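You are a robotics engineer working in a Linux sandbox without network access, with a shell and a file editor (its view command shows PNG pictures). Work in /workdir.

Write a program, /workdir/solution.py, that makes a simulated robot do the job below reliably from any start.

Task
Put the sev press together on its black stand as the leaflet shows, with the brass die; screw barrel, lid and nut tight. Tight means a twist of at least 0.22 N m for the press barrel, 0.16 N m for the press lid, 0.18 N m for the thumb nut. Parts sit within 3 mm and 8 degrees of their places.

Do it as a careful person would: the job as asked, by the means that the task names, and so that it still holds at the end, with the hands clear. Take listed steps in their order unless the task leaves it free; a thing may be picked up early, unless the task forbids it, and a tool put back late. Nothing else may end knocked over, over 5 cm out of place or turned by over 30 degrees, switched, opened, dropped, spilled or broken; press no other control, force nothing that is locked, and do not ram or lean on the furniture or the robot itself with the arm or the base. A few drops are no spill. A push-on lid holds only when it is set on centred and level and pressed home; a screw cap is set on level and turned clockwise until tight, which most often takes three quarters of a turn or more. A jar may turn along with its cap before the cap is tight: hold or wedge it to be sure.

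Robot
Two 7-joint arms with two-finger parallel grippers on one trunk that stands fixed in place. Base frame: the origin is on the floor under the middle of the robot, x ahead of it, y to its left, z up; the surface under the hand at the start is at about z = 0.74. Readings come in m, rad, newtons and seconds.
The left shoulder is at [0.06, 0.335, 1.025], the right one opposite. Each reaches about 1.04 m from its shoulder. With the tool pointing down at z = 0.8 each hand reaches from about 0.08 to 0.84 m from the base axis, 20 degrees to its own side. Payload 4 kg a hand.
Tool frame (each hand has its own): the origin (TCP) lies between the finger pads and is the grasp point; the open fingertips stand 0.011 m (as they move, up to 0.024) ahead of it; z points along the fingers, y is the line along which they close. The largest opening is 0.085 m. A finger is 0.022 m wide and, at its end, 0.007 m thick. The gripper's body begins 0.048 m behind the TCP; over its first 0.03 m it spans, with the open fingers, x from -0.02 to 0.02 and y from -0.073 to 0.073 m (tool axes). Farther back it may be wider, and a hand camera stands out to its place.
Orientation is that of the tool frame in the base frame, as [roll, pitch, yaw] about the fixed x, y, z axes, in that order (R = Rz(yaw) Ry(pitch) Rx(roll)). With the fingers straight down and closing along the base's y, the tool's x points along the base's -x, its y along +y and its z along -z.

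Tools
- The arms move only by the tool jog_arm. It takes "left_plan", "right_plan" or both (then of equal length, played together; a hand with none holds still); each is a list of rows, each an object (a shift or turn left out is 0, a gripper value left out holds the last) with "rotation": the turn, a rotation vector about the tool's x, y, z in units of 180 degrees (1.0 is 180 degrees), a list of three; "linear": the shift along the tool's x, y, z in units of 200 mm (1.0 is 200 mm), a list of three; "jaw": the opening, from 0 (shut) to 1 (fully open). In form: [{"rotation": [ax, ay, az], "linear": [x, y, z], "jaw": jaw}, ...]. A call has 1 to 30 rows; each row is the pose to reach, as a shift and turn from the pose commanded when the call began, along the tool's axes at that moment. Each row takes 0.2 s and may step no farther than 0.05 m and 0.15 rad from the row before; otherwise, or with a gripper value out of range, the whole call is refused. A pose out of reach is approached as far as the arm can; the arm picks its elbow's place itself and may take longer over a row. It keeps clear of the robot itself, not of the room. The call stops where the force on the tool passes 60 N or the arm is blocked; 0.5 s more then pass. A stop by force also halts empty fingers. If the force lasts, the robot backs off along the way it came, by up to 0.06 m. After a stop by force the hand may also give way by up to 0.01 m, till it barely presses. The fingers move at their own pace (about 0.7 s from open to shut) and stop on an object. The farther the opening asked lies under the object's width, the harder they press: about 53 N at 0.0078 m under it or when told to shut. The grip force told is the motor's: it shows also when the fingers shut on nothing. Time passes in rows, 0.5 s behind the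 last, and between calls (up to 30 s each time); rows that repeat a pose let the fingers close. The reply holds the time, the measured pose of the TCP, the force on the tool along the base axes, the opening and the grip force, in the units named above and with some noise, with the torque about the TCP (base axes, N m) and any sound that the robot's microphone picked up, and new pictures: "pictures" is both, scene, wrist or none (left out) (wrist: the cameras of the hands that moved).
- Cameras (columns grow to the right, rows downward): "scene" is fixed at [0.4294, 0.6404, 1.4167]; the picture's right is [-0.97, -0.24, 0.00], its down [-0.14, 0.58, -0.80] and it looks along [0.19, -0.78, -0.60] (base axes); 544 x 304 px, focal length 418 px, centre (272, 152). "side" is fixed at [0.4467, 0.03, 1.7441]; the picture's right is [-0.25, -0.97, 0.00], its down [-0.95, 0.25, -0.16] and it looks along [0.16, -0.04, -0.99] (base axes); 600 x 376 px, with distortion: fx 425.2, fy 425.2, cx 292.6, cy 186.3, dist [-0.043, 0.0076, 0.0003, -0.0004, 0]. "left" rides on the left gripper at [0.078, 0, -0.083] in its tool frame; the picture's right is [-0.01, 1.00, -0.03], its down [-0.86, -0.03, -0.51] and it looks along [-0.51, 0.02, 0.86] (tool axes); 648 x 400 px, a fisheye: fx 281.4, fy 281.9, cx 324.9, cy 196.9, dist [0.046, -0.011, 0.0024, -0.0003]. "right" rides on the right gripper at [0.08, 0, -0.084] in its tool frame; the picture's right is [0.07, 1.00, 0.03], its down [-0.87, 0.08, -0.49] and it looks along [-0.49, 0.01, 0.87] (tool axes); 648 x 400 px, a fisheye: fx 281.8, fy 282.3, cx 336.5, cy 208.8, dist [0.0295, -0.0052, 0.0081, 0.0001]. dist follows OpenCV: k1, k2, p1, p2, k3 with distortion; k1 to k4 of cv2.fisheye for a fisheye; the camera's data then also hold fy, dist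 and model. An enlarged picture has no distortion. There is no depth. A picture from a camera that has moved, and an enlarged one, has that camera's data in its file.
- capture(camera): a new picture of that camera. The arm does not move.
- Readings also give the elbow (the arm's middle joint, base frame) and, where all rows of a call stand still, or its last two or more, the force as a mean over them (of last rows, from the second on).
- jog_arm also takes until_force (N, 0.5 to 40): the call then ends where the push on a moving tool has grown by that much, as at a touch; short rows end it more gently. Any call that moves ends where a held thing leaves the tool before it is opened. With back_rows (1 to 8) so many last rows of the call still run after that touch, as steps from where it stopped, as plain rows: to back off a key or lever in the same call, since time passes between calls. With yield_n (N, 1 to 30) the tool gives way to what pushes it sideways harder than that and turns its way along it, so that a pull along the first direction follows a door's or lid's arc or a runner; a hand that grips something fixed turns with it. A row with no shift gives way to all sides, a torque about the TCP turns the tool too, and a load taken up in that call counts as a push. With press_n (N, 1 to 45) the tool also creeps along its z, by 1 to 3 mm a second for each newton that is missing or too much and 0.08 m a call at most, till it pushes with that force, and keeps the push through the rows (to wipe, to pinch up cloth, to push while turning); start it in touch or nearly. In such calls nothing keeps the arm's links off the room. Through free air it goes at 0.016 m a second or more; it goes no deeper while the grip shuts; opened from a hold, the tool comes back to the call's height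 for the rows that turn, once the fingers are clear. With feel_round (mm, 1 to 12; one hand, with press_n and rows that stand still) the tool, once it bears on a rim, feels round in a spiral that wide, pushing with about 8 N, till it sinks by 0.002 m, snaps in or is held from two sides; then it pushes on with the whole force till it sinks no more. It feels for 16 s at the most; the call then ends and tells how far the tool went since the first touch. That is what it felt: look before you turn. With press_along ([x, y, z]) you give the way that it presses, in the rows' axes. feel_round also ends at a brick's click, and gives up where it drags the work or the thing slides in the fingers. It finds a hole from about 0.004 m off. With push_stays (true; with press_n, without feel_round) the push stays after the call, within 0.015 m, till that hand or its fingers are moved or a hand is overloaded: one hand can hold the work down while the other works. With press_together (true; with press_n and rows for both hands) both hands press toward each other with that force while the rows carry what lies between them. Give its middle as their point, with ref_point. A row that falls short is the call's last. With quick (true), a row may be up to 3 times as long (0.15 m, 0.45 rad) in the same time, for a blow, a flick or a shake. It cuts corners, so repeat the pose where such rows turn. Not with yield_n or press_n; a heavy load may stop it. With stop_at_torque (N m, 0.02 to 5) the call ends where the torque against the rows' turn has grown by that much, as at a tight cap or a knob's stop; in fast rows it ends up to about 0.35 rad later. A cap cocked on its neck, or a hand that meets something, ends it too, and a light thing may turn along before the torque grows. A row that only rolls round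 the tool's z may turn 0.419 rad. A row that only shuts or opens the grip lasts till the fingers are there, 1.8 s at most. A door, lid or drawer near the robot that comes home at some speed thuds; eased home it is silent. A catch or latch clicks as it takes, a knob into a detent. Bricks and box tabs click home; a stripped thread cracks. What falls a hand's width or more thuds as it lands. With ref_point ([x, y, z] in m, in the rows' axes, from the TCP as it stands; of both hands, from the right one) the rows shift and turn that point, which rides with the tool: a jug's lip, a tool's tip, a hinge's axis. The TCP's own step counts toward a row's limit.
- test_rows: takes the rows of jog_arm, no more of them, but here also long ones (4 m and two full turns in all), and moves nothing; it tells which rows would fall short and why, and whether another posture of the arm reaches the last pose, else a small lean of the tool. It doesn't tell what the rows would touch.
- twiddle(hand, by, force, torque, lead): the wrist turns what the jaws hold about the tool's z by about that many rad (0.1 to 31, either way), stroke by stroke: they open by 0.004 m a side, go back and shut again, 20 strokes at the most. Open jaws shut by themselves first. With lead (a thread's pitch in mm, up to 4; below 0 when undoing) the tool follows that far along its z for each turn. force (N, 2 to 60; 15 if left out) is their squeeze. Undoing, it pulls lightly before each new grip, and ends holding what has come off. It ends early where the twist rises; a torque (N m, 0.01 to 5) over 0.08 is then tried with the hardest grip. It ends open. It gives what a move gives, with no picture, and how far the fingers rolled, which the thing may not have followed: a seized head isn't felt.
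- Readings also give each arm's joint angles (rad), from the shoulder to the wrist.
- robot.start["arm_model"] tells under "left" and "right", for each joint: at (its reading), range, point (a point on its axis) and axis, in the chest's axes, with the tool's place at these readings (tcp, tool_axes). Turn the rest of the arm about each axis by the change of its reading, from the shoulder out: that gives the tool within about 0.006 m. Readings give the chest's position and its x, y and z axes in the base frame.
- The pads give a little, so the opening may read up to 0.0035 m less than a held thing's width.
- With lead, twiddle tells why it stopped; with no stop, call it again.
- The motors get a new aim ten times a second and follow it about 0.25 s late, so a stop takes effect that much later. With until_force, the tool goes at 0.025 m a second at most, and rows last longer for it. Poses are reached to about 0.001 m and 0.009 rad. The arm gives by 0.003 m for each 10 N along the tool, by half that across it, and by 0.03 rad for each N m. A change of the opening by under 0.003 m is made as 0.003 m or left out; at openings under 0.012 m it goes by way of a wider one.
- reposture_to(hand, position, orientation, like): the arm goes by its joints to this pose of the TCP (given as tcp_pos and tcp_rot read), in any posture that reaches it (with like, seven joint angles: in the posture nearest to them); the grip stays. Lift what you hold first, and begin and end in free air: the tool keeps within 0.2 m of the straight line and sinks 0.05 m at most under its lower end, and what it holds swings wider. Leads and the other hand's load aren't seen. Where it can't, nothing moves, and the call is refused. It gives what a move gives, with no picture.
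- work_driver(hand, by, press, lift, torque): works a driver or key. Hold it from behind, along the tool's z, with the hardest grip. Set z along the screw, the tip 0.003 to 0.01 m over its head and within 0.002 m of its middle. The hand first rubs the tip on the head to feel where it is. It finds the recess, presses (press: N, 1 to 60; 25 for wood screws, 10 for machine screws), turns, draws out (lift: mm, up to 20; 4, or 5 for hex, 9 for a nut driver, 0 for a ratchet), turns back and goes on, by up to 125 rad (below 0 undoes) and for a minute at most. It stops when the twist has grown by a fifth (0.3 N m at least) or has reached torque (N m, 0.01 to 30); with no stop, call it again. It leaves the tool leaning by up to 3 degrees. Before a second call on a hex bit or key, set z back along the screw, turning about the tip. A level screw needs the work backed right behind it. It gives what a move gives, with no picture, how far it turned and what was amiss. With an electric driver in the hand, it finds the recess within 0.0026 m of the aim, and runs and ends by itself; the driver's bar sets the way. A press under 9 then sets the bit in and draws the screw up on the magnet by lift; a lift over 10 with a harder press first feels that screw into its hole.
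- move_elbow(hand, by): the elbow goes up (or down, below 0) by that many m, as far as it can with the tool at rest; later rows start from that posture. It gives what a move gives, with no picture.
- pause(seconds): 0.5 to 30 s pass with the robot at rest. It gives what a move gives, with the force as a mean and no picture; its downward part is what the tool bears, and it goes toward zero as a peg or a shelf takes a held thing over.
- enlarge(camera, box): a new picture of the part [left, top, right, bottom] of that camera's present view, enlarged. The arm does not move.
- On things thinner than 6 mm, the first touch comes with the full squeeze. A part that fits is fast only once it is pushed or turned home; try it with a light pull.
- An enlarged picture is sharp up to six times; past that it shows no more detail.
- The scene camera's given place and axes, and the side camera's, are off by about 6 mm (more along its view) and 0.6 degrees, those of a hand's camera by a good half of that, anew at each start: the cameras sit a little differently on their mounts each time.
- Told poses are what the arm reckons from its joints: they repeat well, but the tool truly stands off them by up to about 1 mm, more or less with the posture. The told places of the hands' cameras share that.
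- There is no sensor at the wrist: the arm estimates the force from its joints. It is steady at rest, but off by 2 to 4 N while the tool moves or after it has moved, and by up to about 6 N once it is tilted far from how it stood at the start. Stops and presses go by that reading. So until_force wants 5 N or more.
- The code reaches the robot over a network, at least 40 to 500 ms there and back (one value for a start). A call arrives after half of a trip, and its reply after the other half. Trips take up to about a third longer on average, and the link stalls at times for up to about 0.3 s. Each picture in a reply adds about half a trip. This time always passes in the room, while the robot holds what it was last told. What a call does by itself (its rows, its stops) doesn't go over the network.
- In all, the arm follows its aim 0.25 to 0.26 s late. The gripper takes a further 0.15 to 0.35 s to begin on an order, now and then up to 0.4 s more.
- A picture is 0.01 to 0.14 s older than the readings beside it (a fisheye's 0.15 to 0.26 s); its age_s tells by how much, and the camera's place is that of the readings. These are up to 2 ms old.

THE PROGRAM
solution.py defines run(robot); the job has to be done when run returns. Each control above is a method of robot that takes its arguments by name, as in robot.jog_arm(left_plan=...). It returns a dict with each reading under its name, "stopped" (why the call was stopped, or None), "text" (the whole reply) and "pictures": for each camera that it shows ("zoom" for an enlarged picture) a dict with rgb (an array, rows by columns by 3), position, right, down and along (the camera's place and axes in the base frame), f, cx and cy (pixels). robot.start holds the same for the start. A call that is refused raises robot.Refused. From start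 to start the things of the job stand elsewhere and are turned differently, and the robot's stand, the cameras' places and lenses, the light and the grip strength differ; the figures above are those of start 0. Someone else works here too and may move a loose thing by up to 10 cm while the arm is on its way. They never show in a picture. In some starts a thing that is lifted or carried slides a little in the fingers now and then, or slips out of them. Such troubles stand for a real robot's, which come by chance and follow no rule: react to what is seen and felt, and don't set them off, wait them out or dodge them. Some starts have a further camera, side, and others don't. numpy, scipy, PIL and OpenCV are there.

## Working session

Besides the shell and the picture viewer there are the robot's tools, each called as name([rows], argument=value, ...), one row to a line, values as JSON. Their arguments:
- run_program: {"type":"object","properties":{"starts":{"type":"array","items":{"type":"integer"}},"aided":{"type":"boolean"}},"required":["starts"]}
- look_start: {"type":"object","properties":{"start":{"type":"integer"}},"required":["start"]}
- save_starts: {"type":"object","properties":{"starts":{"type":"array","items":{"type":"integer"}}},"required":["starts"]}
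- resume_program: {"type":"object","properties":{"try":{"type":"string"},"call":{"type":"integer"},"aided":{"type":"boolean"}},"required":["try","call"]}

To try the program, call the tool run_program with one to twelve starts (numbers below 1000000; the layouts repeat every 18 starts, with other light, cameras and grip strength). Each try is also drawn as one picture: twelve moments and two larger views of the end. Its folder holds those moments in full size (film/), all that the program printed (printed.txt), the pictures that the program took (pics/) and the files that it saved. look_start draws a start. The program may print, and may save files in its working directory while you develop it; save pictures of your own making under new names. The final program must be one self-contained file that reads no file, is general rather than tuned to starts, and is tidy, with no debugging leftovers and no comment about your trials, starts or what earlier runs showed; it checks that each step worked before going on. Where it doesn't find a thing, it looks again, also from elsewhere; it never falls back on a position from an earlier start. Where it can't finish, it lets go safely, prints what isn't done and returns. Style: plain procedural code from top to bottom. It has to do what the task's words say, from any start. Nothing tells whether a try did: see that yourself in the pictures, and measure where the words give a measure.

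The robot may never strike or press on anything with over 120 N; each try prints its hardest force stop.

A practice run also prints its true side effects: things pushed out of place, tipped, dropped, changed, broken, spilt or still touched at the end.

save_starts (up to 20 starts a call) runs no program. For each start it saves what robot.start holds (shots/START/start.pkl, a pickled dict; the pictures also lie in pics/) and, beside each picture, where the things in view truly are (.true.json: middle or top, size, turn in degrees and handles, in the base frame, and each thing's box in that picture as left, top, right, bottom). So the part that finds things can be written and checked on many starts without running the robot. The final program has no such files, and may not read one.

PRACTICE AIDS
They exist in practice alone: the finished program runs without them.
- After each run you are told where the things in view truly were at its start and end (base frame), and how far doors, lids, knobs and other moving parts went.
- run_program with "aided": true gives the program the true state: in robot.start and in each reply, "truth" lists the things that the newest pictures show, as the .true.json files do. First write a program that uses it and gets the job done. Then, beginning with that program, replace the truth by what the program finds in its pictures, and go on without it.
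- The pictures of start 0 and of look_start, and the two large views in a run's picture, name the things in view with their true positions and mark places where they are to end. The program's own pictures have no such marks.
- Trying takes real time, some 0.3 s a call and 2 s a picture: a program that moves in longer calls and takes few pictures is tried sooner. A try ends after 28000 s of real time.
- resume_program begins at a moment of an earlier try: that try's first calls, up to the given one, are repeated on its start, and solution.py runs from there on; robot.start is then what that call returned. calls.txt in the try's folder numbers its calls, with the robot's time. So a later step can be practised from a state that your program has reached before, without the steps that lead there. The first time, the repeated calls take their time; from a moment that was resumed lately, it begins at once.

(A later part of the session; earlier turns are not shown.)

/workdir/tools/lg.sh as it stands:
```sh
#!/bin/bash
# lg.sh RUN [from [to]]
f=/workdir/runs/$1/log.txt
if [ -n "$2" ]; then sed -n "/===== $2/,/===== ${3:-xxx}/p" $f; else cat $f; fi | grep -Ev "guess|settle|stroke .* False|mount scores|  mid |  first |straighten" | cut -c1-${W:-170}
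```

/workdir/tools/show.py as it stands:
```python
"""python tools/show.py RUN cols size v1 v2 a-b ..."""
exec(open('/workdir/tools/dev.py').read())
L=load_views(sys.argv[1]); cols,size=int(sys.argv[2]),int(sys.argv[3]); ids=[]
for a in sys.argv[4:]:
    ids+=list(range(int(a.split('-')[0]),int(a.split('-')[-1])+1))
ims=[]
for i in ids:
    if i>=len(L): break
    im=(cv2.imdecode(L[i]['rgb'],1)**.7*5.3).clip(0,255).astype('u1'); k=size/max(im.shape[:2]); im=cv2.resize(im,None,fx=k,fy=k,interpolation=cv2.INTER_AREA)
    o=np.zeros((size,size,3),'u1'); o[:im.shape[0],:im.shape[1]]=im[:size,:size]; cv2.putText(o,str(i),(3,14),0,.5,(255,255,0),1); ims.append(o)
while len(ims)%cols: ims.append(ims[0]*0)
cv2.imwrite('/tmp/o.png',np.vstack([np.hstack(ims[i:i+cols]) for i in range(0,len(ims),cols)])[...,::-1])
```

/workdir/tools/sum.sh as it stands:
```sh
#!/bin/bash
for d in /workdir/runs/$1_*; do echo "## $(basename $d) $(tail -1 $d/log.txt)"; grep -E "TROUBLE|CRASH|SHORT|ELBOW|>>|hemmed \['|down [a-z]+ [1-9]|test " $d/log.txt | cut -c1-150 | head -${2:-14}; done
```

run_program(starts=[0,2,3,4,12,14], aided=true)

```text
start 0: the program ran to its end; ended at 1512 s after 752 calls; force stops 0; side effects: none; picture: runs/031_start0/film.png
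truly, at the start (base frame, m): fine sev die middle [0.563, 0.061, 0.745], turned -4.0 degrees; sealing ring middle [0.779, -0.19, 0.744], turned 43.0 degrees; press plunger middle [0.579, -0.04, 0.818], turned 28.0 degrees; rubber buffer middle [0.504, -0.128, 0.747], turned -121.0 degrees; press handle middle [0.676, -0.208, 0.749], turned 25.0 degrees; steel washer middle [0.813, 0.058, 0.755], turned -103.0 degrees; press barrel middle [0.75, 0.161, 0.769], turned 156.0 degrees; press lid middle [0.581, -0.195, 0.749], turned -12.0 degrees; thumb nut middle [0.64, 0.054, 0.746], turned -4.0 degrees; star die middle [0.581, 0.133, 0.745], turned -91.0 degrees; ribbon die middle [0.591, 0.273, 0.745], turned -54.0 degrees; wide spacer middle [0.633, 0.376, 0.752], turned -109.0 degrees; narrow spacer middle [0.691, 0.331, 0.746], turned -97.0 degrees
truly, at the end (base frame, m): fine sev die middle [0.692, -0.06, 0.824], turned -41.0 degrees; sealing ring middle [0.691, -0.06, 0.826], turned 35.0 degrees; press plunger middle [0.692, -0.06, 0.908], turned 73.0 degrees; rubber buffer middle [0.692, -0.06, 0.943], turned -106.0 degrees; press handle middle [0.692, -0.06, 0.964], turned 83.0 degrees; steel washer middle [0.692, -0.06, 0.974], turned -105.0 degrees; press barrel middle [0.692, -0.06, 0.87], turned -78.0 degrees; press lid middle [0.692, -0.06, 0.927], turned -164.0 degrees; thumb nut middle [0.692, -0.06, 0.981], turned -6.0 degrees; ribbon die middle [0.591, 0.273, 0.745], turned -54.0 degrees; star die middle [0.581, 0.133, 0.745], turned -91.0 degrees; wide spacer middle [0.633, 0.376, 0.752], turned -109.0 degrees; narrow spacer middle [0.691, 0.331, 0.746], turned -97.0 degrees; end collar middle [0.609, 0.456, 0.744], turned -82.0 degrees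; narrow spacer middle [0.718, 0.413, 0.746], turned -86.0 degrees; knurled nut middle [0.772, 0.292, 0.746], turned -68.0 degrees
The press is together, with barrel, lid and nut tight.

start 2: the program ran to its end; ended at 1005 s after 480 calls; force stops 0; side effects: none; picture: runs/031_start2/film.png
truly, at the start (base frame, m): fine sev die middle [0.74, -0.181, 0.737], turned 146.0 degrees; sealing ring middle [0.698, 0.182, 0.736], turned -151.0 degrees; press plunger middle [0.551, -0.311, 0.81], turned 2.0 degrees; rubber buffer middle [0.434, -0.136, 0.739], turned 80.0 degrees; press handle middle [0.665, -0.124, 0.741], turned 107.0 degrees; steel washer middle [0.735, -0.295, 0.747], turned -39.0 degrees; press barrel middle [0.799, 0.268, 0.76], turned -5.0 degrees; press lid middle [0.591, -0.117, 0.741], turned -108.0 degrees; thumb nut middle [0.517, -0.001, 0.738], turned 20.0 degrees; washer rest middle [0.735, -0.295, 0.739], turned -39.0 degrees; star die middle [0.59, 0.172, 0.737], turned -111.0 degrees; ribbon die middle [0.582, 0.311, 0.737], turned -53.0 degrees; wide spacer middle [0.588, 0.388, 0.744], turned -94.0 degrees
truly, at the end (base frame, m): fine sev die middle [0.678, 0.03, 0.816], turned 108.0 degrees; sealing ring middle [0.679, 0.029, 0.818], turned -162.0 degrees; press plunger middle [0.551, -0.311, 0.81], turned 2.0 degrees; rubber buffer middle [0.434, -0.136, 0.739], turned 80.0 degrees; press handle middle [0.665, -0.124, 0.741], turned 107.0 degrees; steel washer middle [0.735, -0.295, 0.747], turned -39.0 degrees; press barrel middle [0.504, 0.156, 0.76], turned -52.0 degrees; press lid middle [0.591, -0.117, 0.741], turned -108.0 degrees; thumb nut middle [0.517, -0.001, 0.738], turned 20.0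 degrees; ribbon die middle [0.582, 0.311, 0.737], turned -53.0 degrees; wide spacer middle [0.588, 0.388, 0.744], turned -94.0 degrees; star die middle [0.59, 0.172, 0.737], turned -111.0 degrees; narrow spacer middle [0.601, 0.49, 0.738], turned -92.0 degrees; narrow spacer middle [0.649, 0.441, 0.738], turned -117.0 degrees; end collar middle [0.549, 0.525, 0.736], turned -115.0 degrees; end collar middle [0.513, 0.583, 0.736], turned -131.0 degrees
the ring had to be laid down anew; trying again
the barrel had to be laid down anew; trying again
the barrel does not show in the fingers; trying again
the barrel does not show in the fingers; trying again
the barrel does not show in the fingers; trying again
the barrel does not show in the fingers; trying again
the barrel does not show in the fingers; trying again
the barrel does not show in the fingers; trying again
the left arm was stopped on its way: stopped in row 10 (left hand): the held thing left the tool; the commanded pose is now the measured one; trying again
Not done: barrel, plunger, lid, buffer, handle, washer, nut (the barrel could not be fitted).

start 3: the program ran to its end; ended at 791 s after 373 calls; force stops 0; side effects: none; picture: runs/031_start3/film.png
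truly, at the start (base frame, m): fine sev die middle [0.457, -0.198, 0.744], turned -30.0 degrees; sealing ring middle [0.482, 0.077, 0.743], turned -146.0 degrees; press plunger middle [0.522, -0.288, 0.817], turned 155.0 degrees; rubber buffer middle [0.656, -0.326, 0.746], turned -65.0 degrees; press handle middle [0.656, -0.168, 0.748], turned -90.0 degrees; steel washer middle [0.662, 0.323, 0.754], turned -56.0 degrees; press barrel middle [0.696, 0.165, 0.768], turned 129.0 degrees; press lid middle [0.497, -0.095, 0.748], turned -123.0 degrees; thumb nut middle [0.468, 0.153, 0.745], turned 156.0 degrees; star die middle [0.525, 0.206, 0.744], turned -148.0 degrees; ribbon die middle [0.511, 0.288, 0.744], turned -77.0 degrees; wide spacer middle [0.537, 0.4, 0.751], turned -151.0 degrees; washer rest middle [0.662, 0.323, 0.746], turned -56.0 degrees; narrow spacer middle [0.634, 0.417, 0.745], turned -81.0 degrees; end collar middle [0.552, 0.489, 0.743], turned -82.0 degrees; knurled nut middle [0.747, 0.382, 0.744], turned -58.0 degrees
truly, at the end (base frame, m): fine sev die middle [0.668, 0.005, 0.823], turned 18.0 degrees; sealing ring middle [0.667, 0.005, 0.825], turned -88.0 degrees; press plunger middle [0.675, 0.008, 0.907], turned 131.0 degrees; rubber buffer middle [0.656, -0.326, 0.746], turned -65.0 degrees; press handle middle [0.656, -0.168, 0.748], turned -90.0 degrees; steel washer middle [0.662, 0.323, 0.754], turned -56.0 degrees; press barrel middle [0.667, 0.005, 0.869], turned -89.0 degrees; press lid middle [0.497, -0.095, 0.748], turned -123.0 degrees; thumb nut middle [0.468, 0.153, 0.745], turned 156.0 degrees; ribbon die middle [0.511, 0.288, 0.744], turned -77.0 degrees; star die middle [0.525, 0.206, 0.744], turned -148.0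 degrees; wide spacer middle [0.537, 0.4, 0.751], turned -151.0 degrees; washer rest middle [0.662, 0.323, 0.746], turned -56.0 degrees; narrow spacer middle [0.634, 0.417, 0.745], turned -81.0 degrees; end collar middle [0.552, 0.489, 0.743], turned -82.0 degrees; narrow spacer middle [0.641, 0.47, 0.745], turned -97.0 degrees
the plunger did not stay on the press; trying again
Not done: plunger, lid, buffer, handle, washer, nut (the plunger is nowhere to be seen).

start 4: the program ran to its end; ended at 1422 s after 749 calls; force stops 0; side effects: none; picture: runs/031_start4/film.png
truly, at the start (base frame, m): fine sev die middle [0.36, 0.159, 0.739], turned 157.0 degrees; sealing ring middle [0.5, 0.04, 0.738], turned 4.0 degrees; press plunger middle [0.428, -0.09, 0.812], turned 168.0 degrees; rubber buffer middle [0.593, -0.166, 0.741], turned 14.0 degrees; press handle middle [0.759, -0.185, 0.743], turned -43.0 degrees; steel washer middle [0.609, -0.035, 0.749], turned 91.0 degrees; press barrel middle [0.532, 0.199, 0.762], turned -138.0 degrees; press lid middle [0.438, 0.088, 0.743], turned 165.0 degrees; thumb nut middle [0.712, 0.222, 0.74], turned 59.0 degrees; star die middle [0.571, 0.312, 0.739], turned -104.0 degrees; ribbon die middle [0.515, 0.425, 0.739], turned -139.0 degrees; narrow spacer middle [0.639, 0.453, 0.74], turned -134.0 degrees; wide spacer middle [0.557, 0.528, 0.746], turned -104.0 degrees; washer rest middle [0.606, -0.031, 0.741], turned -102.0 degrees; end collar middle [0.513, 0.573, 0.738], turned -81.0 degrees
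truly, at the end (base frame, m): fine sev die middle [0.628, 0.097, 0.818], turned 135.0 degrees; sealing ring middle [0.628, 0.096, 0.82], turned 15.0 degrees; press plunger middle [0.629, 0.096, 0.902], turned -101.0 degrees; rubber buffer middle [0.628, 0.096, 0.936], turned 23.0 degrees; press handle middle [0.629, 0.096, 0.958], turned 89.0 degrees; steel washer middle [0.629, 0.097, 0.968], turned 121.0 degrees; press barrel middle [0.628, 0.096, 0.864], turned 70.0 degrees; press lid middle [0.628, 0.096, 0.92], turned -41.0 degrees; thumb nut middle [0.629, 0.097, 0.975], turned -47.0 degrees; ribbon die middle [0.515, 0.425, 0.739], turned -139.0 degrees; star die middle [0.571, 0.312, 0.739], turned -104.0 degrees; wide spacer middle [0.557, 0.528, 0.746], turned -104.0 degrees; narrow spacer middle [0.639, 0.453, 0.74], turned -134.0 degrees; end collar middle [0.513, 0.573, 0.738], turned -81.0 degrees; washer rest middle [0.606, -0.031, 0.741], turned -102.0 degrees; narrow spacer middle [0.621, 0.562, 0.74], turned -47.0 degrees
the fingers did not close on the buffer; trying again
The press is together, with barrel, lid and nut tight.

start 12: the program ran to its end; ended at 405 s after 156 calls; force stops 0; side effects: none; picture: runs/031_start12/film.png
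truly, at the start (base frame, m): fine sev die middle [0.717, 0.271, 0.744], turned 98.0 degrees; sealing ring middle [0.631, 0.378, 0.742], turned 163.0 degrees; press plunger middle [0.615, -0.027, 0.816], turned 165.0 degrees; rubber buffer middle [0.524, 0.19, 0.745], turned 99.0 degrees; press handle middle [0.471, 0.028, 0.747], turned 171.0 degrees; steel washer middle [0.39, 0.174, 0.753], turned -83.0 degrees; press barrel middle [0.741, 0.094, 0.767], turned 83.0 degrees; press lid middle [0.442, -0.031, 0.747], turned -105.0 degrees; thumb nut middle [0.769, -0.052, 0.744], turned 45.0 degrees; washer rest middle [0.39, 0.174, 0.745], turned -83.0 degrees; star die middle [0.487, 0.296, 0.744], turned -103.0 degrees
truly, at the end (base frame, m): fine sev die middle [0.611, 0.126, 0.752], turned 24.0 degrees; sealing ring middle [0.631, 0.378, 0.742], turned 163.0 degrees; press plunger middle [0.615, -0.027, 0.816], turned 165.0 degrees; rubber buffer middle [0.524, 0.19, 0.745], turned 99.0 degrees; press handle middle [0.471, 0.028, 0.747], turned 171.0 degrees; steel washer middle [0.39, 0.174, 0.753], turned -83.0 degrees; press barrel middle [0.741, 0.094, 0.767], turned 83.0 degrees; press lid middle [0.442, -0.031, 0.747], turned -105.0 degrees; thumb nut middle [0.769, -0.052, 0.744], turned 45.0 degrees; star die middle [0.487, 0.296, 0.744], turned -103.0 degrees; ribbon die middle [0.569, 0.443, 0.744], turned -107.0 degrees; wide spacer middle [0.519, 0.554, 0.75], turned -146.0 degrees; narrow spacer middle [0.615, 0.513, 0.744], turned -59.0 degrees; end collar middle [0.512, 0.612, 0.742], turned -122.0 degrees; narrow spacer middle [0.621, 0.579, 0.744], turned -87.0 degrees; washer rest middle [0.39, 0.174, 0.745], turned -83.0 degrees
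the left arm was stopped on its way: stopped in row 11 (left hand): the held thing left the tool; the commanded pose is now the measured one; trying again
Not done: die, ring, barrel, plunger, lid, buffer, handle, washer, nut (the die is nowhere to be seen).

start 14: the program ran to its end; ended at 819 s after 318 calls; force stops 0; side effects: none; picture: runs/031_start14/film.png
truly, at the start (base frame, m): fine sev die middle [0.662, 0.099, 0.74], turned -148.0 degrees; sealing ring middle [0.741, -0.191, 0.738], turned -67.0 degrees; press plunger middle [0.564, -0.359, 0.812], turned 56.0 degrees; rubber buffer middle [0.62, -0.164, 0.741], turned 56.0 degrees; press handle middle [0.524, -0.151, 0.743], turned 127.0 degrees; steel washer middle [0.464, 0.068, 0.749], turned -117.0 degrees; press barrel middle [0.894, 0.173, 0.763], turned 91.0 degrees; press lid middle [0.64, -0.272, 0.743], turned -9.0 degrees; thumb nut middle [0.739, -0.081, 0.74], turned -10.0 degrees; washer rest middle [0.464, 0.068, 0.741], turned -118.0 degrees; star die middle [0.55, 0.145, 0.74], turned -78.0 degrees; ribbon die middle [0.563, 0.277, 0.74], turned -109.0 degrees; wide spacer middle [0.605, 0.337, 0.746], turned -81.0 degrees
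truly, at the end (base frame, m): fine sev die middle [0.665, -0.047, 0.819], turned -159.0 degrees; sealing ring middle [0.664, -0.047, 0.82], turned -79.0 degrees; press plunger middle [0.564, -0.359, 0.812], turned 56.0 degrees; rubber buffer middle [0.62, -0.164, 0.741], turned 56.0 degrees; press handle middle [0.54, -0.134, 0.745], turned 133.0 degrees; steel washer middle [0.464, 0.068, 0.749], turned -117.0 degrees; press barrel middle [0.508, -0.133, 0.778], turned 112.0 degrees; press lid middle [0.64, -0.272, 0.743], turned -9.0 degrees; thumb nut middle [0.36, -0.098, 0.74], turned 145.0 degrees; ribbon die middle [0.563, 0.277, 0.74], turned -109.0 degrees; star die middle [0.55, 0.145, 0.74], turned -78.0 degrees; wide spacer middle [0.605, 0.337, 0.746], turned -81.0 degrees; washer rest middle [0.464, 0.068, 0.741], turned -118.0 degrees; end collar middle [0.593, 0.426, 0.738], turned -71.0 degrees; narrow spacer middle [0.638, 0.388, 0.74], turned -95.0 degrees; end collar middle [0.547, 0.496, 0.738], turned -143.0 degrees
the fingers did not close on the barrel; trying again
row 5 steps farther than a row can; nothing moved; trying again
the right arm was stopped on its way: stopped in row 9 (right hand): the held thing left the tool; the commanded pose is now the measured one; trying again
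Not done: barrel, plunger, lid, buffer, handle, washer, nut (the barrel is nowhere to be seen).
```

```bash
cd /workdir; tools/sum.sh 031 12
```

```text
## 031_start0 c752 v195 t1512 end real 2460 cpu 200
c157 v74 t353 down barrel 1 0.0897 True [-4.4, 0.5, -2.6]
c160 v74 t358 down barrel 2 0.0795 True [-4.9, 1.0, 1.7]
## 031_start12 c156 v95 t405 end real 581 cpu 169
c89 v53 t226    >> ['stopped in row 11 (left hand): the held thing left the tool; the commanded pose is now the measured one']
c89 v53 t226 TROUBLE the left arm was stopped on its way: stopped in row 11 (left hand): the held thing left the tool; the commanded pose is now the m
## 031_start14 c317 v147 t819 end real 997 cpu 280
c50 v29 t112 hemmed ['nut']
c198 v89 t471 TROUBLE the fingers did not close on the barrel
c215 v99 t529 test right hand would fall short: row 24, 25, 26, 27, 28, 29, 30 (row 24: the arm would meet the other arm; short by 0.004 m and 0.105 r
c217 v99 t529 test right hand would fall short: row 24, 25, 26, 27, 28, 29, 30 (row 24: the arm would meet the other arm; short by 0.002 m and 0.052 r
c219 v99 t529 test right hand would fall short: row 24, 25, 26, 27, 28, 29, 30 (row 24: the arm would meet the other arm; short by 0.002 m and 0.052 r
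c221 v99 t529 test right hand would fall short: row 24, 25, 26, 27, 28, 29, 30 (row 24: the arm would meet the other arm; short by 0.004 m and 0.105 r
c223 v99 t529 test right hand would fall short: row 25, 26, 27, 28, 29, 30 (row 25: the arm would meet the other arm; short by 0.003 m and 0.087 rad; 
c225 v99 t529 test right hand would fall short: row 24, 25, 26, 27, 28, 29, 30 (row 24: the arm would meet the other arm; short by 0.006 m and 0.157 r
c234 v101 t545 TROUBLE row 5 steps farther than a row can; nothing moved
c267 v113 t627    >> ['stopped in row 9 (right hand): the held thing left the tool; the commanded pose is now the measured one']
c267 v113 t627 TROUBLE the right arm was stopped on its way: stopped in row 9 (right hand): the held thing left the tool; the commanded pose is now th
## 031_start2 c480 v175 t1005 end real 1203 cpu 310
c99 v55 t227 test left hand would fall short: row 21, 22, 23, 24, 25, 26 (row 21: joint 1 at its end (1 is at the shoulder); short by 0.009 m and 0.03
c101 v55 t227 test left hand would fall short: row 21, 22, 23, 24, 25, 26 (row 21: joint 1 at its end (1 is at the shoulder); short by 0.007 m and 0.0
c103 v55 t227 test left hand would fall short: row 21, 22, 23, 24, 25, 26 (row 21: joint 1 at its end (1 is at the shoulder); short by 0.005 m and 0.0
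c105 v55 t227 test left hand would fall short: row 21, 22, 23, 24, 25, 26 (row 21: joint 1 at its end (1 is at the shoulder); short by 0.004 m and 0.0
c107 v55 t227 test left hand would fall short: row 21, 22, 23, 24, 25, 26 (row 21: joint 1 at its end (1 is at the shoulder); short by 0.004 m and 0.0
c109 v55 t227 test left hand would fall short: row 21, 22, 23, 24, 25, 26 (row 21: joint 1 at its end (1 is at the shoulder); short by 0.004 m and 0.0
c111 v55 t227 test left hand would fall short: row 20, 21, 22, 23, 24, 25, 26, 27, 28, 29, 30 (row 20: joint 1 at its end (1 is at the shoulder); shor
c113 v55 t227 test left hand would fall short: row 21, 22, 23, 24, 25, 26 (row 21: joint 1 at its end (1 is at the shoulder); short by 0.005 m and 0.0
c115 v55 t227 test left hand would fall short: row 19, 20, 21, 22, 23, 24, 25, 26, 27, 28, 29, 30 (row 19: joint 1 at its end (1 is at the shoulder); 
c117 v55 t227 test left hand would fall short: row 21, 22, 23, 24, 25, 26, 27, 28, 29, 30 (row 21: joint 1 at its end (1 is at the shoulder); short by
c119 v55 t227 test left hand would fall short: row 21, 22, 23, 24, 25, 26 (row 21: joint 1 at its end (1 is at the shoulder); short by 0.006 m and 0.0
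c121 v55 t227 test left hand would fall short: row 18, 19, 20, 21, 22, 23, 24, 25, 26, 27, 28, 29, 30 (row 18: joint 1 at its end (1 is at the shoulde
## 031_start3 c372 v137 t791 end real 988 cpu 214
c151 v73 t331 test left hand would fall short: row 25, 26, 27, 28, 29, 30 (row 25: joint 7 at its end (1 is at the shoulder); short by 0.003 m and 1.6
c308 v95 t607 TROUBLE the plunger did not stay on the press
## 031_start4 c749 v192 t1421 end real 2392 cpu 191
c241 v87 t514 SHORT [5.92 -7.57 0.02] 0.0219 [0.3735 -0.132 0.9786 0.588 0.1 0] 0.4305 [0.565, 0.161, 0.049, 1.92, -0.026, 0.967, 0.112]
c243 v88 t516 SHORT [2.76 -7.84 0.83] 0.0196 [0.363 -0.0133 0.9752 0.588 0.15 0] 0.4722 [0.778, 0.272, -0.031, 1.789, 0.04, 0.935, -0.22]
c293 v105 t601 SHORT [-0.52 -5.2 0.35] 0.0238 [0.4372 0.0822 0.7879 1.038 0.3 0] 0.4759 [0.63, 0.749, -0.218, 1.772, 0.166, 0.353, 0.15]
c395 v125 t787 TROUBLE the fingers did not close on the buffer
c396 v125 t788    >> ['stopped in row 2 (right hand): the held thing left the tool; the commanded pose is now the measured one']
c481 v155 t932 down handle 1 0.2149 False [2.6, 0.1, 0.0]
c716 v190 t1358    >> ['stopped in row 1 (left hand): the held thing left the tool; the commanded pose is now the measured one']
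```

```bash
cd /workdir && for s in 0 4; do tools/lg.sh 031_start$s nut | grep -E "twists|nut \[|stroke|elbow|ELBOW"; done; grep -h "elbow" runs/031_*/log.txt | head -20
```

```text
c533 v185 t1050    true nut [0.64, 0.054, 0.746] 0 -4
c535 v186 t1052 inspect nut [0.7886 0.2245] 0 [0.6412 0.0537 0.7461] -0
c539 v186 t1059 elbow left 0.0947 [0.4118, 0.3511, 1.255]
c540 v186 t1061 elbow now 0.0452 [0.3989, 0.3031, 1.2719] [-1.51 -0.87 1.35]
c551 v189 t1074    true nut [0.669, -0.016, 1.023] 0 48
c553 v190 t1076    true nut [0.691, -0.06, 1.024] 0 47
c560 v191 t1085    true nut [0.692, -0.059, 0.988] 0 47
c565 v192 t1096 elbow right 0.1035 [0.2508, -0.4649, 1.3751]
c566 v192 t1098 elbow now 0.0508 [0.252, -0.4121, 1.3901] [-0.734 0.0174 0.1977]
c567 v192 t1100 elbow right 0.0707 [0.3709, -0.441, 1.286]
c568 v192 t1101 elbow now 0.0509 [0.3708, -0.4209, 1.293] [-0.3453 0.0585 0.2965]
c574 v192 t1111 stroke [-0.98 -0.36 -1.56 0.65]
c597 v193 t1157 stroke 3.867 True [-2.2, 0.7, 1.1] 0.0276
c607 v193 t1167 twists [0 0.0685 0.1015 0.0279 -0.1822 -0.0595 -0.093 -0.1327] 30.4
c607 v193 t1167    nut [('nut', -175.0, 0.988), ('plu', 77.0, 0.908), ('han', 83.0, 0.964)] [('nut', 179.0, 0.988), ('plu', 75.0, 0.908), ('han', 83.0, 0.964)] other 0.00
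c724 v193 t1456 stroke 38.77 True [-2.1, -0.5, 1.7] 0.0276
c729 v193 t1461 twists [0 0.4235 0.4742] 25.9
c729 v193 t1461    nut [('nut', -3.0, 0.981), ('plu', 73.0, 0.908), ('han', 83.0, 0.964)] [('nut', -5.0, 0.981), ('plu', 73.0, 0.908), ('han', 82.0, 0.964)] other -0.4207
c735 v193 t1468 twists [0 0.2621 0.4645 0.4626] 26
c735 v193 t1468    nut [('nut', -4.0, 0.981), ('plu', 73.0, 0.908), ('han', 83.0, 0.964)] [('nut', -6.0, 0.981), ('plu', 73.0, 0.908), ('han', 82.0, 0.964)] other -0.2939
c745 v194 t1498    true nut [0.692, -0.06, 0.981] 0 -6
c533 v181 t1026 elbow left 0.111 [0.2709, 0.4072, 1.381]
c534 v181 t1028 elbow now 0.0628 [0.2533, 0.361, 1.398] [0.25 0.93 2.77]
c535 v182 t1028    true nut [0.712, 0.222, 0.74] 0 59
c537 v183 t1031 inspect nut [0.8462 0.2347] 0 [0.712 0.2186 0.7399] 0
c540 v183 t1036 elbow left 0.119 [0.3849, 0.4299, 1.2739]
c541 v183 t1039 elbow now 0.041 [0.3782, 0.3521, 1.3] [2.11 -0.39 3.22]
c547 v185 t1045    true nut [0.712, 0.221, 0.74] 0 59
c549 v185 t1050 elbow left 0.0818 [0.21, 0.363, 1.4172]
c550 v185 t1051 elbow now 0.0596 [0.1999, 0.343, 1.422] [0.65 0.02 2.5]
c551 v186 t1051    true nut [0.601, 0.135, 1.019] 1 69
c553 v187 t1053    true nut [0.628, 0.098, 1.019] 1 69
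c561 v187 t1064 elbow left 0.1093 [0.2412, 0.3729, 1.4032]
c562 v187 t1065 elbow now 0.0916 [0.2309, 0.358, 1.409] [0.88 0.41 2.58]
c563 v188 t1065    true nut [0.629, 0.096, 0.982] 0 70
c575 v189 t1088 stroke [-1.78 -0.19 -2.19 0.5]
c576 v189 t1091 elbow left 0.0917 [0.1801, 0.4099, 1.4212]
c577 v189 t1092 elbow now 0.0673 [0.172, 0.386, 1.4271] [0.39 0.13 2.5]
c578 v189 t1094 elbow left 0.1153 [0.304, 0.401, 1.36]
c579 v189 t1096 elbow now 0.072 [0.287, 0.3601, 1.3779] [0.22 0.09 3.09]
c649 v190 t1257 twists [0 -0.2549 -0.1802 -0.1292 -0.1679 -0.1687 -0.234 -0.2654] 65.8
c649 v190 t1257    nut [('nut', -83.0, 0.977), ('plu', -99.0, 0.902), ('han', 89.0, 0.958)] [('nut', -91.0, 0.977), ('plu', -101.0, 0.902), ('han', 89.0, 0.958)] other -0
c660 v190 t1273 twists [0 -0.0199 -0.0009 -0.0376 -0.1542 -0.0236 -0.1339 -0.1947] 69.1
c660 v190 t1273    nut [('nut', 163.0, 0.976), ('plu', -99.0, 0.902), ('han', 89.0, 0.958)] [('nut', 156.0, 0.976), ('plu', -100.0, 0.902), ('han', 89.0, 0.958)] other 0.
c671 v190 t1290 twists [0 -0.0145 -0.0773 -0.0565 0.02 -0.106 -0.0744 -0.076] 68.7
c671 v190 t1290    nut [('nut', 49.0, 0.976), ('plu', -99.0, 0.902), ('han', 89.0, 0.958)] [('nut', 42.0, 0.976), ('plu', -100.0, 0.902), ('han', 89.0, 0.958)] other -0.0
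c682 v190 t1306 twists [0 -0.038 -0.0818 -0.1627 -0.1086 0.0156 -0.1628 -0.0513] 67
c682 v190 t1306    nut [('nut', -65.0, 0.976), ('plu', -99.0, 0.902), ('han', 89.0, 0.958)] [('nut', -72.0, 0.976), ('plu', -100.0, 0.902), ('han', 89.0, 0.958)] other -0
c693 v190 t1322 twists [0 0.0724 -0.0045 -0.0128 -0.0839 -0.0191 -0.0431 -0.0776] 67.6
c693 v190 t1322    nut [('nut', -178.0, 0.975), ('plu', -99.0, 0.902), ('han', 89.0, 0.958)] [('nut', 175.0, 0.975), ('plu', -100.0, 0.902), ('han', 89.0, 0.958)] other 0
c704 v190 t1338 twists [0 0.113 0.1442 0.111 0.3129 0.2342 0.109 0.364] 68.5
c704 v190 t1338    nut [('nut', 68.0, 0.975), ('plu', -100.0, 0.902), ('han', 89.0, 0.958)] [('nut', 60.0, 0.975), ('plu', -100.0, 0.902), ('han', 89.0, 0.958)] other -0.
c710 v190 t1351 twists [0 0.369 0.5525] 67.8
c710 v190 t1351    nut [('nut', -47.0, 0.974), ('plu', -101.0, 0.902), ('han', 89.0, 0.957)] [('nut', -47.0, 0.974), ('plu', -101.0, 0.902), ('han', 89.0, 0.957)] other -
c720 v190 t1361 twists [0 0.1582 0.492 -0.0954 -0.0378 -0.0878 -0.1361 0.0491] 0.1
c720 v190 t1361    nut [('nut', -47.0, 0.974), ('plu', -101.0, 0.902), ('han', 89.0, 0.957)] [('nut', -47.0, 0.974), ('plu', -101.0, 0.902), ('han', 89.0, 0.957)] other -
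c726 v190 t1374 twists [0 0.4252 0.474] 68.8
c726 v190 t1374    nut [('nut', -47.0, 0.974), ('plu', -101.0, 0.902), ('han', 89.0, 0.957)] [('nut', -48.0, 0.974), ('plu', -101.0, 0.902), ('han', 89.0, 0.957)] other -
c731 v190 t1379 twists [0 0.5792 0.6677] 68.8
c731 v190 t1379    nut [('nut', -47.0, 0.974), ('plu', -101.0, 0.902), ('han', 89.0, 0.957)] [('nut', -48.0, 0.974), ('plu', -101.0, 0.902), ('han', 89.0, 0.957)] other -
c740 v190 t1406 elbow left 0.1249 [0.253, 0.3852, 1.394]
c741 v190 t1408 elbow now 0.0358 [0.204, 0.3089, 1.4201] [-0.1234 -0.495 0.0778]
c742 v191 t1408    true nut [0.629, 0.097, 0.975] 0 -47
c10 v9 t34 elbow left 0.1441 [0.245, 0.4308, 1.3889]
c11 v9 t36 elbow now 0.0402 [0.1929, 0.338, 1.4241] [0.1234 -0.2444 0.0037]
c12 v9 t38 elbow left 0.0774 [0.3388, 0.3311, 1.34]
c13 v9 t40 elbow now 0.0112 [0.312, 0.27, 1.3559] [-0.1484 0.0224 -0.2407]
c483 v158 t956 elbow right 0.0827 [0.316, -0.3391, 1.359]
c484 v158 t958 elbow now 0.022 [0.2898, -0.2841, 1.3738] [-0.4342 0.4337 0.7703]
c539 v186 t1059 elbow left 0.0947 [0.4118, 0.3511, 1.255]
c540 v186 t1061 elbow now 0.0452 [0.3989, 0.3031, 1.2719] [-1.51 -0.87 1.35]
c565 v192 t1096 elbow right 0.1035 [0.2508, -0.4649, 1.3751]
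c566 v192 t1098 elbow now 0.0508 [0.252, -0.4121, 1.3901] [-0.734 0.0174 0.1977]
c567 v192 t1100 elbow right 0.0707 [0.3709, -0.441, 1.286]
c568 v192 t1101 elbow now 0.0509 [0.3708, -0.4209, 1.293] [-0.3453 0.0585 0.2965]
c10 v9 t33 elbow left 0.1484 [0.2301, 0.45, 1.3911]
c11 v9 t35 elbow now 0.0443 [0.188, 0.3511, 1.4251] [0.1722 0.0751 0.0862]
c12 v9 t37 elbow left 0.0803 [0.326, 0.3801, 1.3468]
c13 v9 t39 elbow now 0.0079 [0.3111, 0.3088, 1.3621] [0.1188 0.0252 0.2156]
c100 v61 t273 elbow left 0.1185 [0.249, 0.384, 1.3969]
c101 v61 t274 elbow now 0.074 [0.2263, 0.345, 1.4109] [0.1458 -0.3074 0.0859]
c103 v62 t277 elbow left 0.1003 [0.2341, 0.426, 1.3961]
c104 v62 t279 elbow now 0.0372 [0.2262, 0.363, 1.41] [0.299 -0.0964 0.0859]
```

```bash
cd /workdir && grep "nut \[(" runs/031_start4/log.txt | sed 's/.*other/other/' | tr '\n' ' '; tools/lg.sh 031_start3 barrel | head -50; python tools/show.py 031_start3 4 320 78 79 80 91 92 93 94 95
```

```text
other -0.0144 other 0.0689 other -0.0461 other -0.0192 other 0.0008 other -0.2249 other -0.6966 other -0.2054 other -0.3017 other -0.3086 c126 v61 t270 ===== barrel real 430 cpu 107
c134 v70 t310    true barrel [0.696, 0.165, 0.768] 93 129
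c136 v71 t313 inspect barrel [0.5289 0.0527] 1.625 [0.697 0.1647 0.7685] 2.256
c136 v71 t313 plan barrel True left 1.209 [0.68 0.19 0.77 2.26 -0.8 0] [0.67 0.01 0.94 -1.5 0.83 0] 0.0228
c143 v72 t322 last look barrel 0.7864 [0.5181 -0.971 -0.5587]
c150 v73 t331    true barrel [0.697, 0.166, 0.768] 93 129
c150 v73 t331 load barrel 0.7587 0.7596 0.0508 23.7
c151 v73 t331 test left hand would fall short: row 25, 26, 27, 28, 29, 30 (row 25: joint 7 at its end (1 is at the shoulder); short by 0.003 m and 1.606 rad; another pos
c155 v74 t340    true barrel [0.667, 0.005, 0.922] 0 94
c155 v74 t340 load barrel 0.9186 0.9181 0.0508 23.4
c155 v74 t340   change [0.0621 -0.2066 -0.1067] 0.0024
c158 v74 t346 down barrel 0 0.0762 False [0.3, 1.6, -1.0]
c163 v75 t352    true barrel [0.667, 0.005, 0.877] 0 94
c165 v76 t354 on press barrel 0.8966 [0.19 -0.36 78.36] 0.0059 0
c165 v76 t354 stroke [-2.26 0.5 -1.5 0.5]
c167 v77 t358 last look barrel 0.851 [-0.3759 0.2116 -0.4552]
c192 v77 t428 stroke 12 True [0.7, 3.5, 1.5] 0.05
c202 v77 t440 twists [0 0.0724 0.088 0.071 0.0296 0.0462 0.0281 0.0629] 18.4
c207 v77 t455 stroke 15.89 True [2.0, 1.6, 0.1] 0.0504
c217 v77 t467 twists [0 0.145 0.1387 -0.0306 0.0251 0.1371 0.1361 0.0744] 19.2
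c218 v77 t469 stroke 16.57 True [0.2, -1.6, 1.1] 0.05
c223 v77 t475 twists [0 0.4058 0.4745] 19.1
c233 v77 t484 twists [0 0.2261 0.2878 0.1968 0.1649 0.187 0.1045 0.1176] 18.9
c239 v77 t497 twists [0 0.5878 0.6123] 23.2
c249 v77 t506 twists [0 0.1345 -0.0872 0.156 0.1557 0.045 -0.0656 0.0343] 23.7
c250 v77 t508 stroke 19.37 True [-1.5, 1.4, 1.8] 0.0504
c255 v77 t514 twists [0 0.3638 0.7161] 24.3
c260 v77 t520 twists [0 0.7158 0.7158] 23.7
c265 v78 t525    true barrel [0.667, 0.005, 0.869] 0 -89
c267 v79 t527 on press barrel 0.8793 [0.41 -0.22 71] 0.0072 0.0001
c267 v79 t527 ===== plunger real 720 cpu 135
c275 v88 t558    true plunger [0.522, -0.288, 0.817] 0 155
c277 v89 t560 inspect plunger [0.7698 0.1271] 0 [0.5209 -0.289 0.8172] 0
c277 v89 t560 plan plunger True right 0.5227 [0.5181 -0.2925 0.8713 0.8961 0.4 0] [0.6622 0.0019 1.092 0.5056 0.4032 0] 0.0689
c280 v89 t564 elbow right 0.0764 [0.189, -0.404, 1.418]
c281 v89 t566 elbow now 0.0505 [0.1849, -0.378, 1.424] [0.19 0.47 1.36]
c282 v89 t567 elbow right 0.1048 [0.217, -0.4621, 1.392]
c283 v89 t569 elbow now 0.045 [0.2189, -0.402, 1.4082] [0.7125 0.4671 0.8025]
c284 v90 t569 last look plunger 0.7559 [-0.367 0.6847 0.0691]
c291 v91 t577    true plunger [0.521, -0.288, 0.817] 1 155
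c291 v91 t577 load plunger 0.537 0.5003 0.012 19.8
c294 v92 t582    true plunger [0.643, -0.038, 1.039] 1 132
c294 v92 t582 aim barrel 0.9034 [-0.3927 -0.3543 -0.1577]
c296 v93 t583    true plunger [0.666, 0.004, 1.039] 1 132
c296 v93 t583 load plunger 0.4722 0.609 0.012 20.6
c296 v93 t583   change [-9.31 -0.1 -6.35] -0.1892
c302 v93 t600 down plunger 0 0.0957 True [0.0, 0.1, 1.2]
c306 v94 t604    true plunger [0.675, 0.008, 0.907] 7 131
c308 v95 t607 on press plunger 0.2194 [1.74 -0.29 95.25] 0.0001 -0
c308 v95 t607 TROUBLE the plunger did not stay on the press
```

View /tmp/o.png

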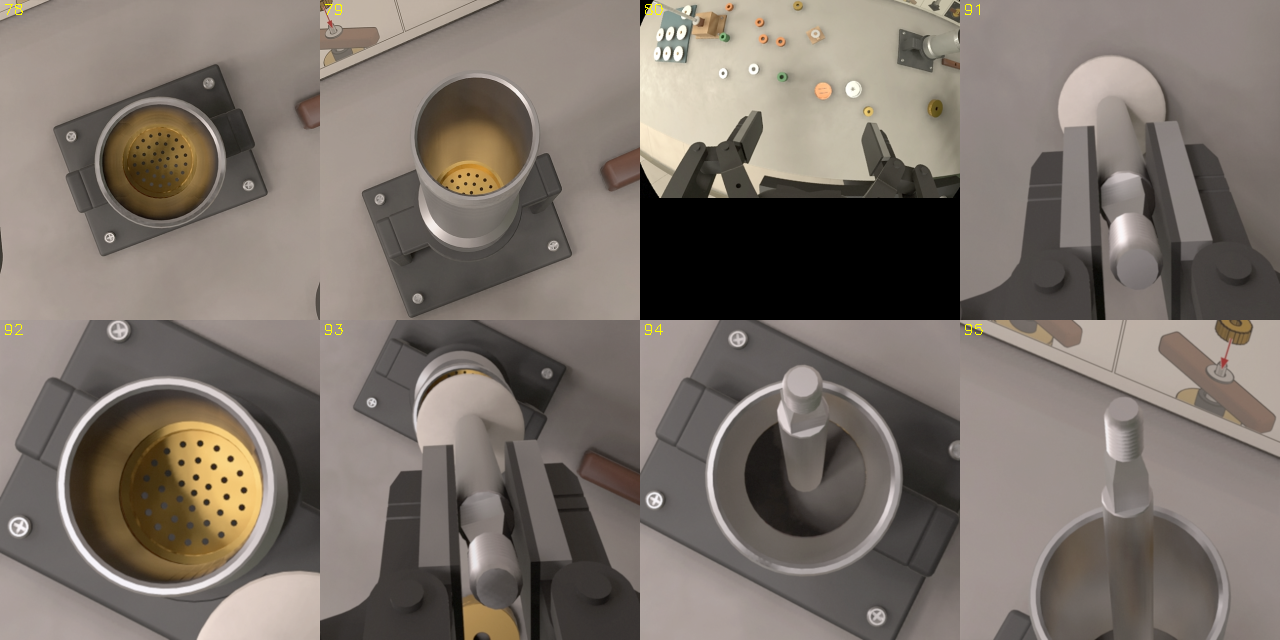

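```bash
cd /workdir && for r in 029_start17 031_start4; do grep "stroke" runs/$r/log.txt | tail -3; grep "on press nut" runs/$r/log.txt; done; tools/lg.sh 031_start2 ring | grep -v "test \|elbow\|plan ring True" | head -44; python tools/show.py 031_start2 4 320 $(grep "load barrel" runs/031_start2/log.txt | awk '{print substr($2,2)}' | head -8)
```

```text
c576 v179 t1409 stroke 36 False [-2.4, -0.6, 0.7] 0.028
c587 v179 t1428 stroke 37.8 False [-0.7, -1.8, -1.7] 0.0276
c598 v179 t1449 stroke 39.6 False [-2.8, -1.6, 0.8] 0.0273
c482 v178 t1144 on press nut 0.5889 [0.23 0.86 241.8] 0.0145 0
c625 v181 t1498 on press nut 0.5849 [0.46 0.42 234.5] 0.0159 -0.0001
c694 v190 t1326 stroke 38 False [-1.8, 1.4, 3.7] 0.0272
c705 v190 t1342 stroke 40 False [-3.5, 2.2, 1.2] 0.0272
c721 v190 t1365 stroke 42.04 False [-4.7, -2.2, 15.6] 0.0156
c565 v189 t1067 on press nut 0.6501 [-0.45 0.84 240.2] 0.0087 -0
c744 v192 t1410 on press nut 0.6759 [0.27 0.66 236] 0.0113 -0.0001
c86 v45 t188 ===== ring real 336 cpu 86
c95 v54 t224    true ring [0.698, 0.182, 0.736] 0 -151
c97 v55 t227 inspect ring [0.909] 0 [0.6976 0.1819 0.7364] -0.08
c121 v55 t227 plan ring False left 0.3291 [0.6973 0.2056 0.7602 -0.0345 0.1 0] [0.4604 0.1393 0.7598 -0.5048 0.0997 0] 0.0225
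c126 v56 t235 last look ring 0.7337 [0.0927 0.4738 -0.1154]
c130 v57 t240    true ring [0.699, 0.182, 0.736] 0 -148
c130 v57 t240 load ring 0.7577 0.7307 0.0056 56.6
c137 v57 t251 TROUBLE the ring had to be laid down anew
c150 v66 t300    true ring [0.45, 0.118, 0.736] 0 -175
c153 v67 t303 inspect ring [0.9321] 0 [0.4507 0.1178 0.7362] 0
c157 v68 t308 last look ring 0.7703 [-0.1204 0.1782 -0.2211]
c162 v69 t313    true ring [0.451, 0.118, 0.736] 0 -175
c162 v69 t313 load ring 0.8072 0.8001 0.0056 57.1
c165 v70 t317    true ring [0.629, 0.031, 0.855] 0 -115
c165 v70 t317 aim die 0.5276 [-0.0309 -0.6826 0.2384]
c167 v71 t319    true ring [0.678, 0.03, 0.855] 0 -115
c167 v71 t319 load ring 0.6915 0.633 0.0056 56.9
c167 v71 t319   change [-0.1945 -0.0196 -0.809] 0.0109
c172 v71 t325 down ring 0 0.088 False [-1.0, -0.1, 4.3]
c177 v72 t330    true ring [0.678, 0.031, 0.818] 0 -115
c179 v73 t332 on press ring 0.7465 [-0.5 0.08 81.79] 0.0045 -0
c179 v73 t332 ===== barrel real 488 cpu 125
c187 v82 t371    true barrel [0.799, 0.268, 0.76] 93 -5
c189 v83 t374 inspect barrel [0.5046 0.0615] 1.625 [0.7999 0.2681 0.7592] -0.0814
c189 v83 t374 plan barrel False left 0.8375 [0.8179 0.2667 0.766 -0.0814 0.3 0] [0.45 0.1 0.77 -1.7 0.3 0] 0.0318
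c193 v84 t379 last look barrel 0.6872 [-1.23 0.68 -0.08]
c197 v85 t384    true barrel [0.799, 0.269, 0.76] 93 -10
c197 v85 t384 load barrel 0.6779 0.664 0.0508 57.9
c204 v85 t397 TROUBLE the barrel had to be laid down anew
c217 v94 t444    true barrel [0.448, 0.119, 0.76] 93 -157
c219 v95 t447 inspect barrel [0.5794 0.0535] 1.625 [0.4479 0.1179 0.761] -1.694
c219 v95 t447 plan barrel True left 1.267 [0.44 0.09 0.77 -1.69 -0.8 0] [0.68 0.04 0.94 -1.66 0.82 0] 0.0316
c225 v96 t454 last look barrel 0.7375 [-0.28 1.51 -0.05]
c232 v97 t462    true barrel [0.447, 0.119, 0.76] 93 -158
c232 v97 t462 load barrel 0.8204 0.8204 0.0508 57.9
c237 v98 t469    true barrel [0.68, 0.034, 0.886] 29 98
c237 v98 t469 load barrel 0.1176 0.2863 0.0499 55.1
c237 v98 t469 TROUBLE the barrel does not show in the fingers
c256 v107 t528    true barrel [0.487, 0.094, 0.76] 93 11
c259 v108 t532 inspect barrel [0.5168 0.0275] 1.625 [0.4878 0.094 0.7607] 1.503
c259 v108 t532 plan barrel True left 1.28 [0.49 0.12 0.77 1.5 -0.8 0] [0.68 0.04 0.94 -1.46 0.82 0] 0.0172
c266 v109 t540 last look barrel 0.8658 [0.0138 -0.3209 0.4541]
c270 v110 t545    true barrel [0.488, 0.094, 0.76] 93 11
c270 v110 t545 load barrel 0.8288 0.8292 0.0499 58.5
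```

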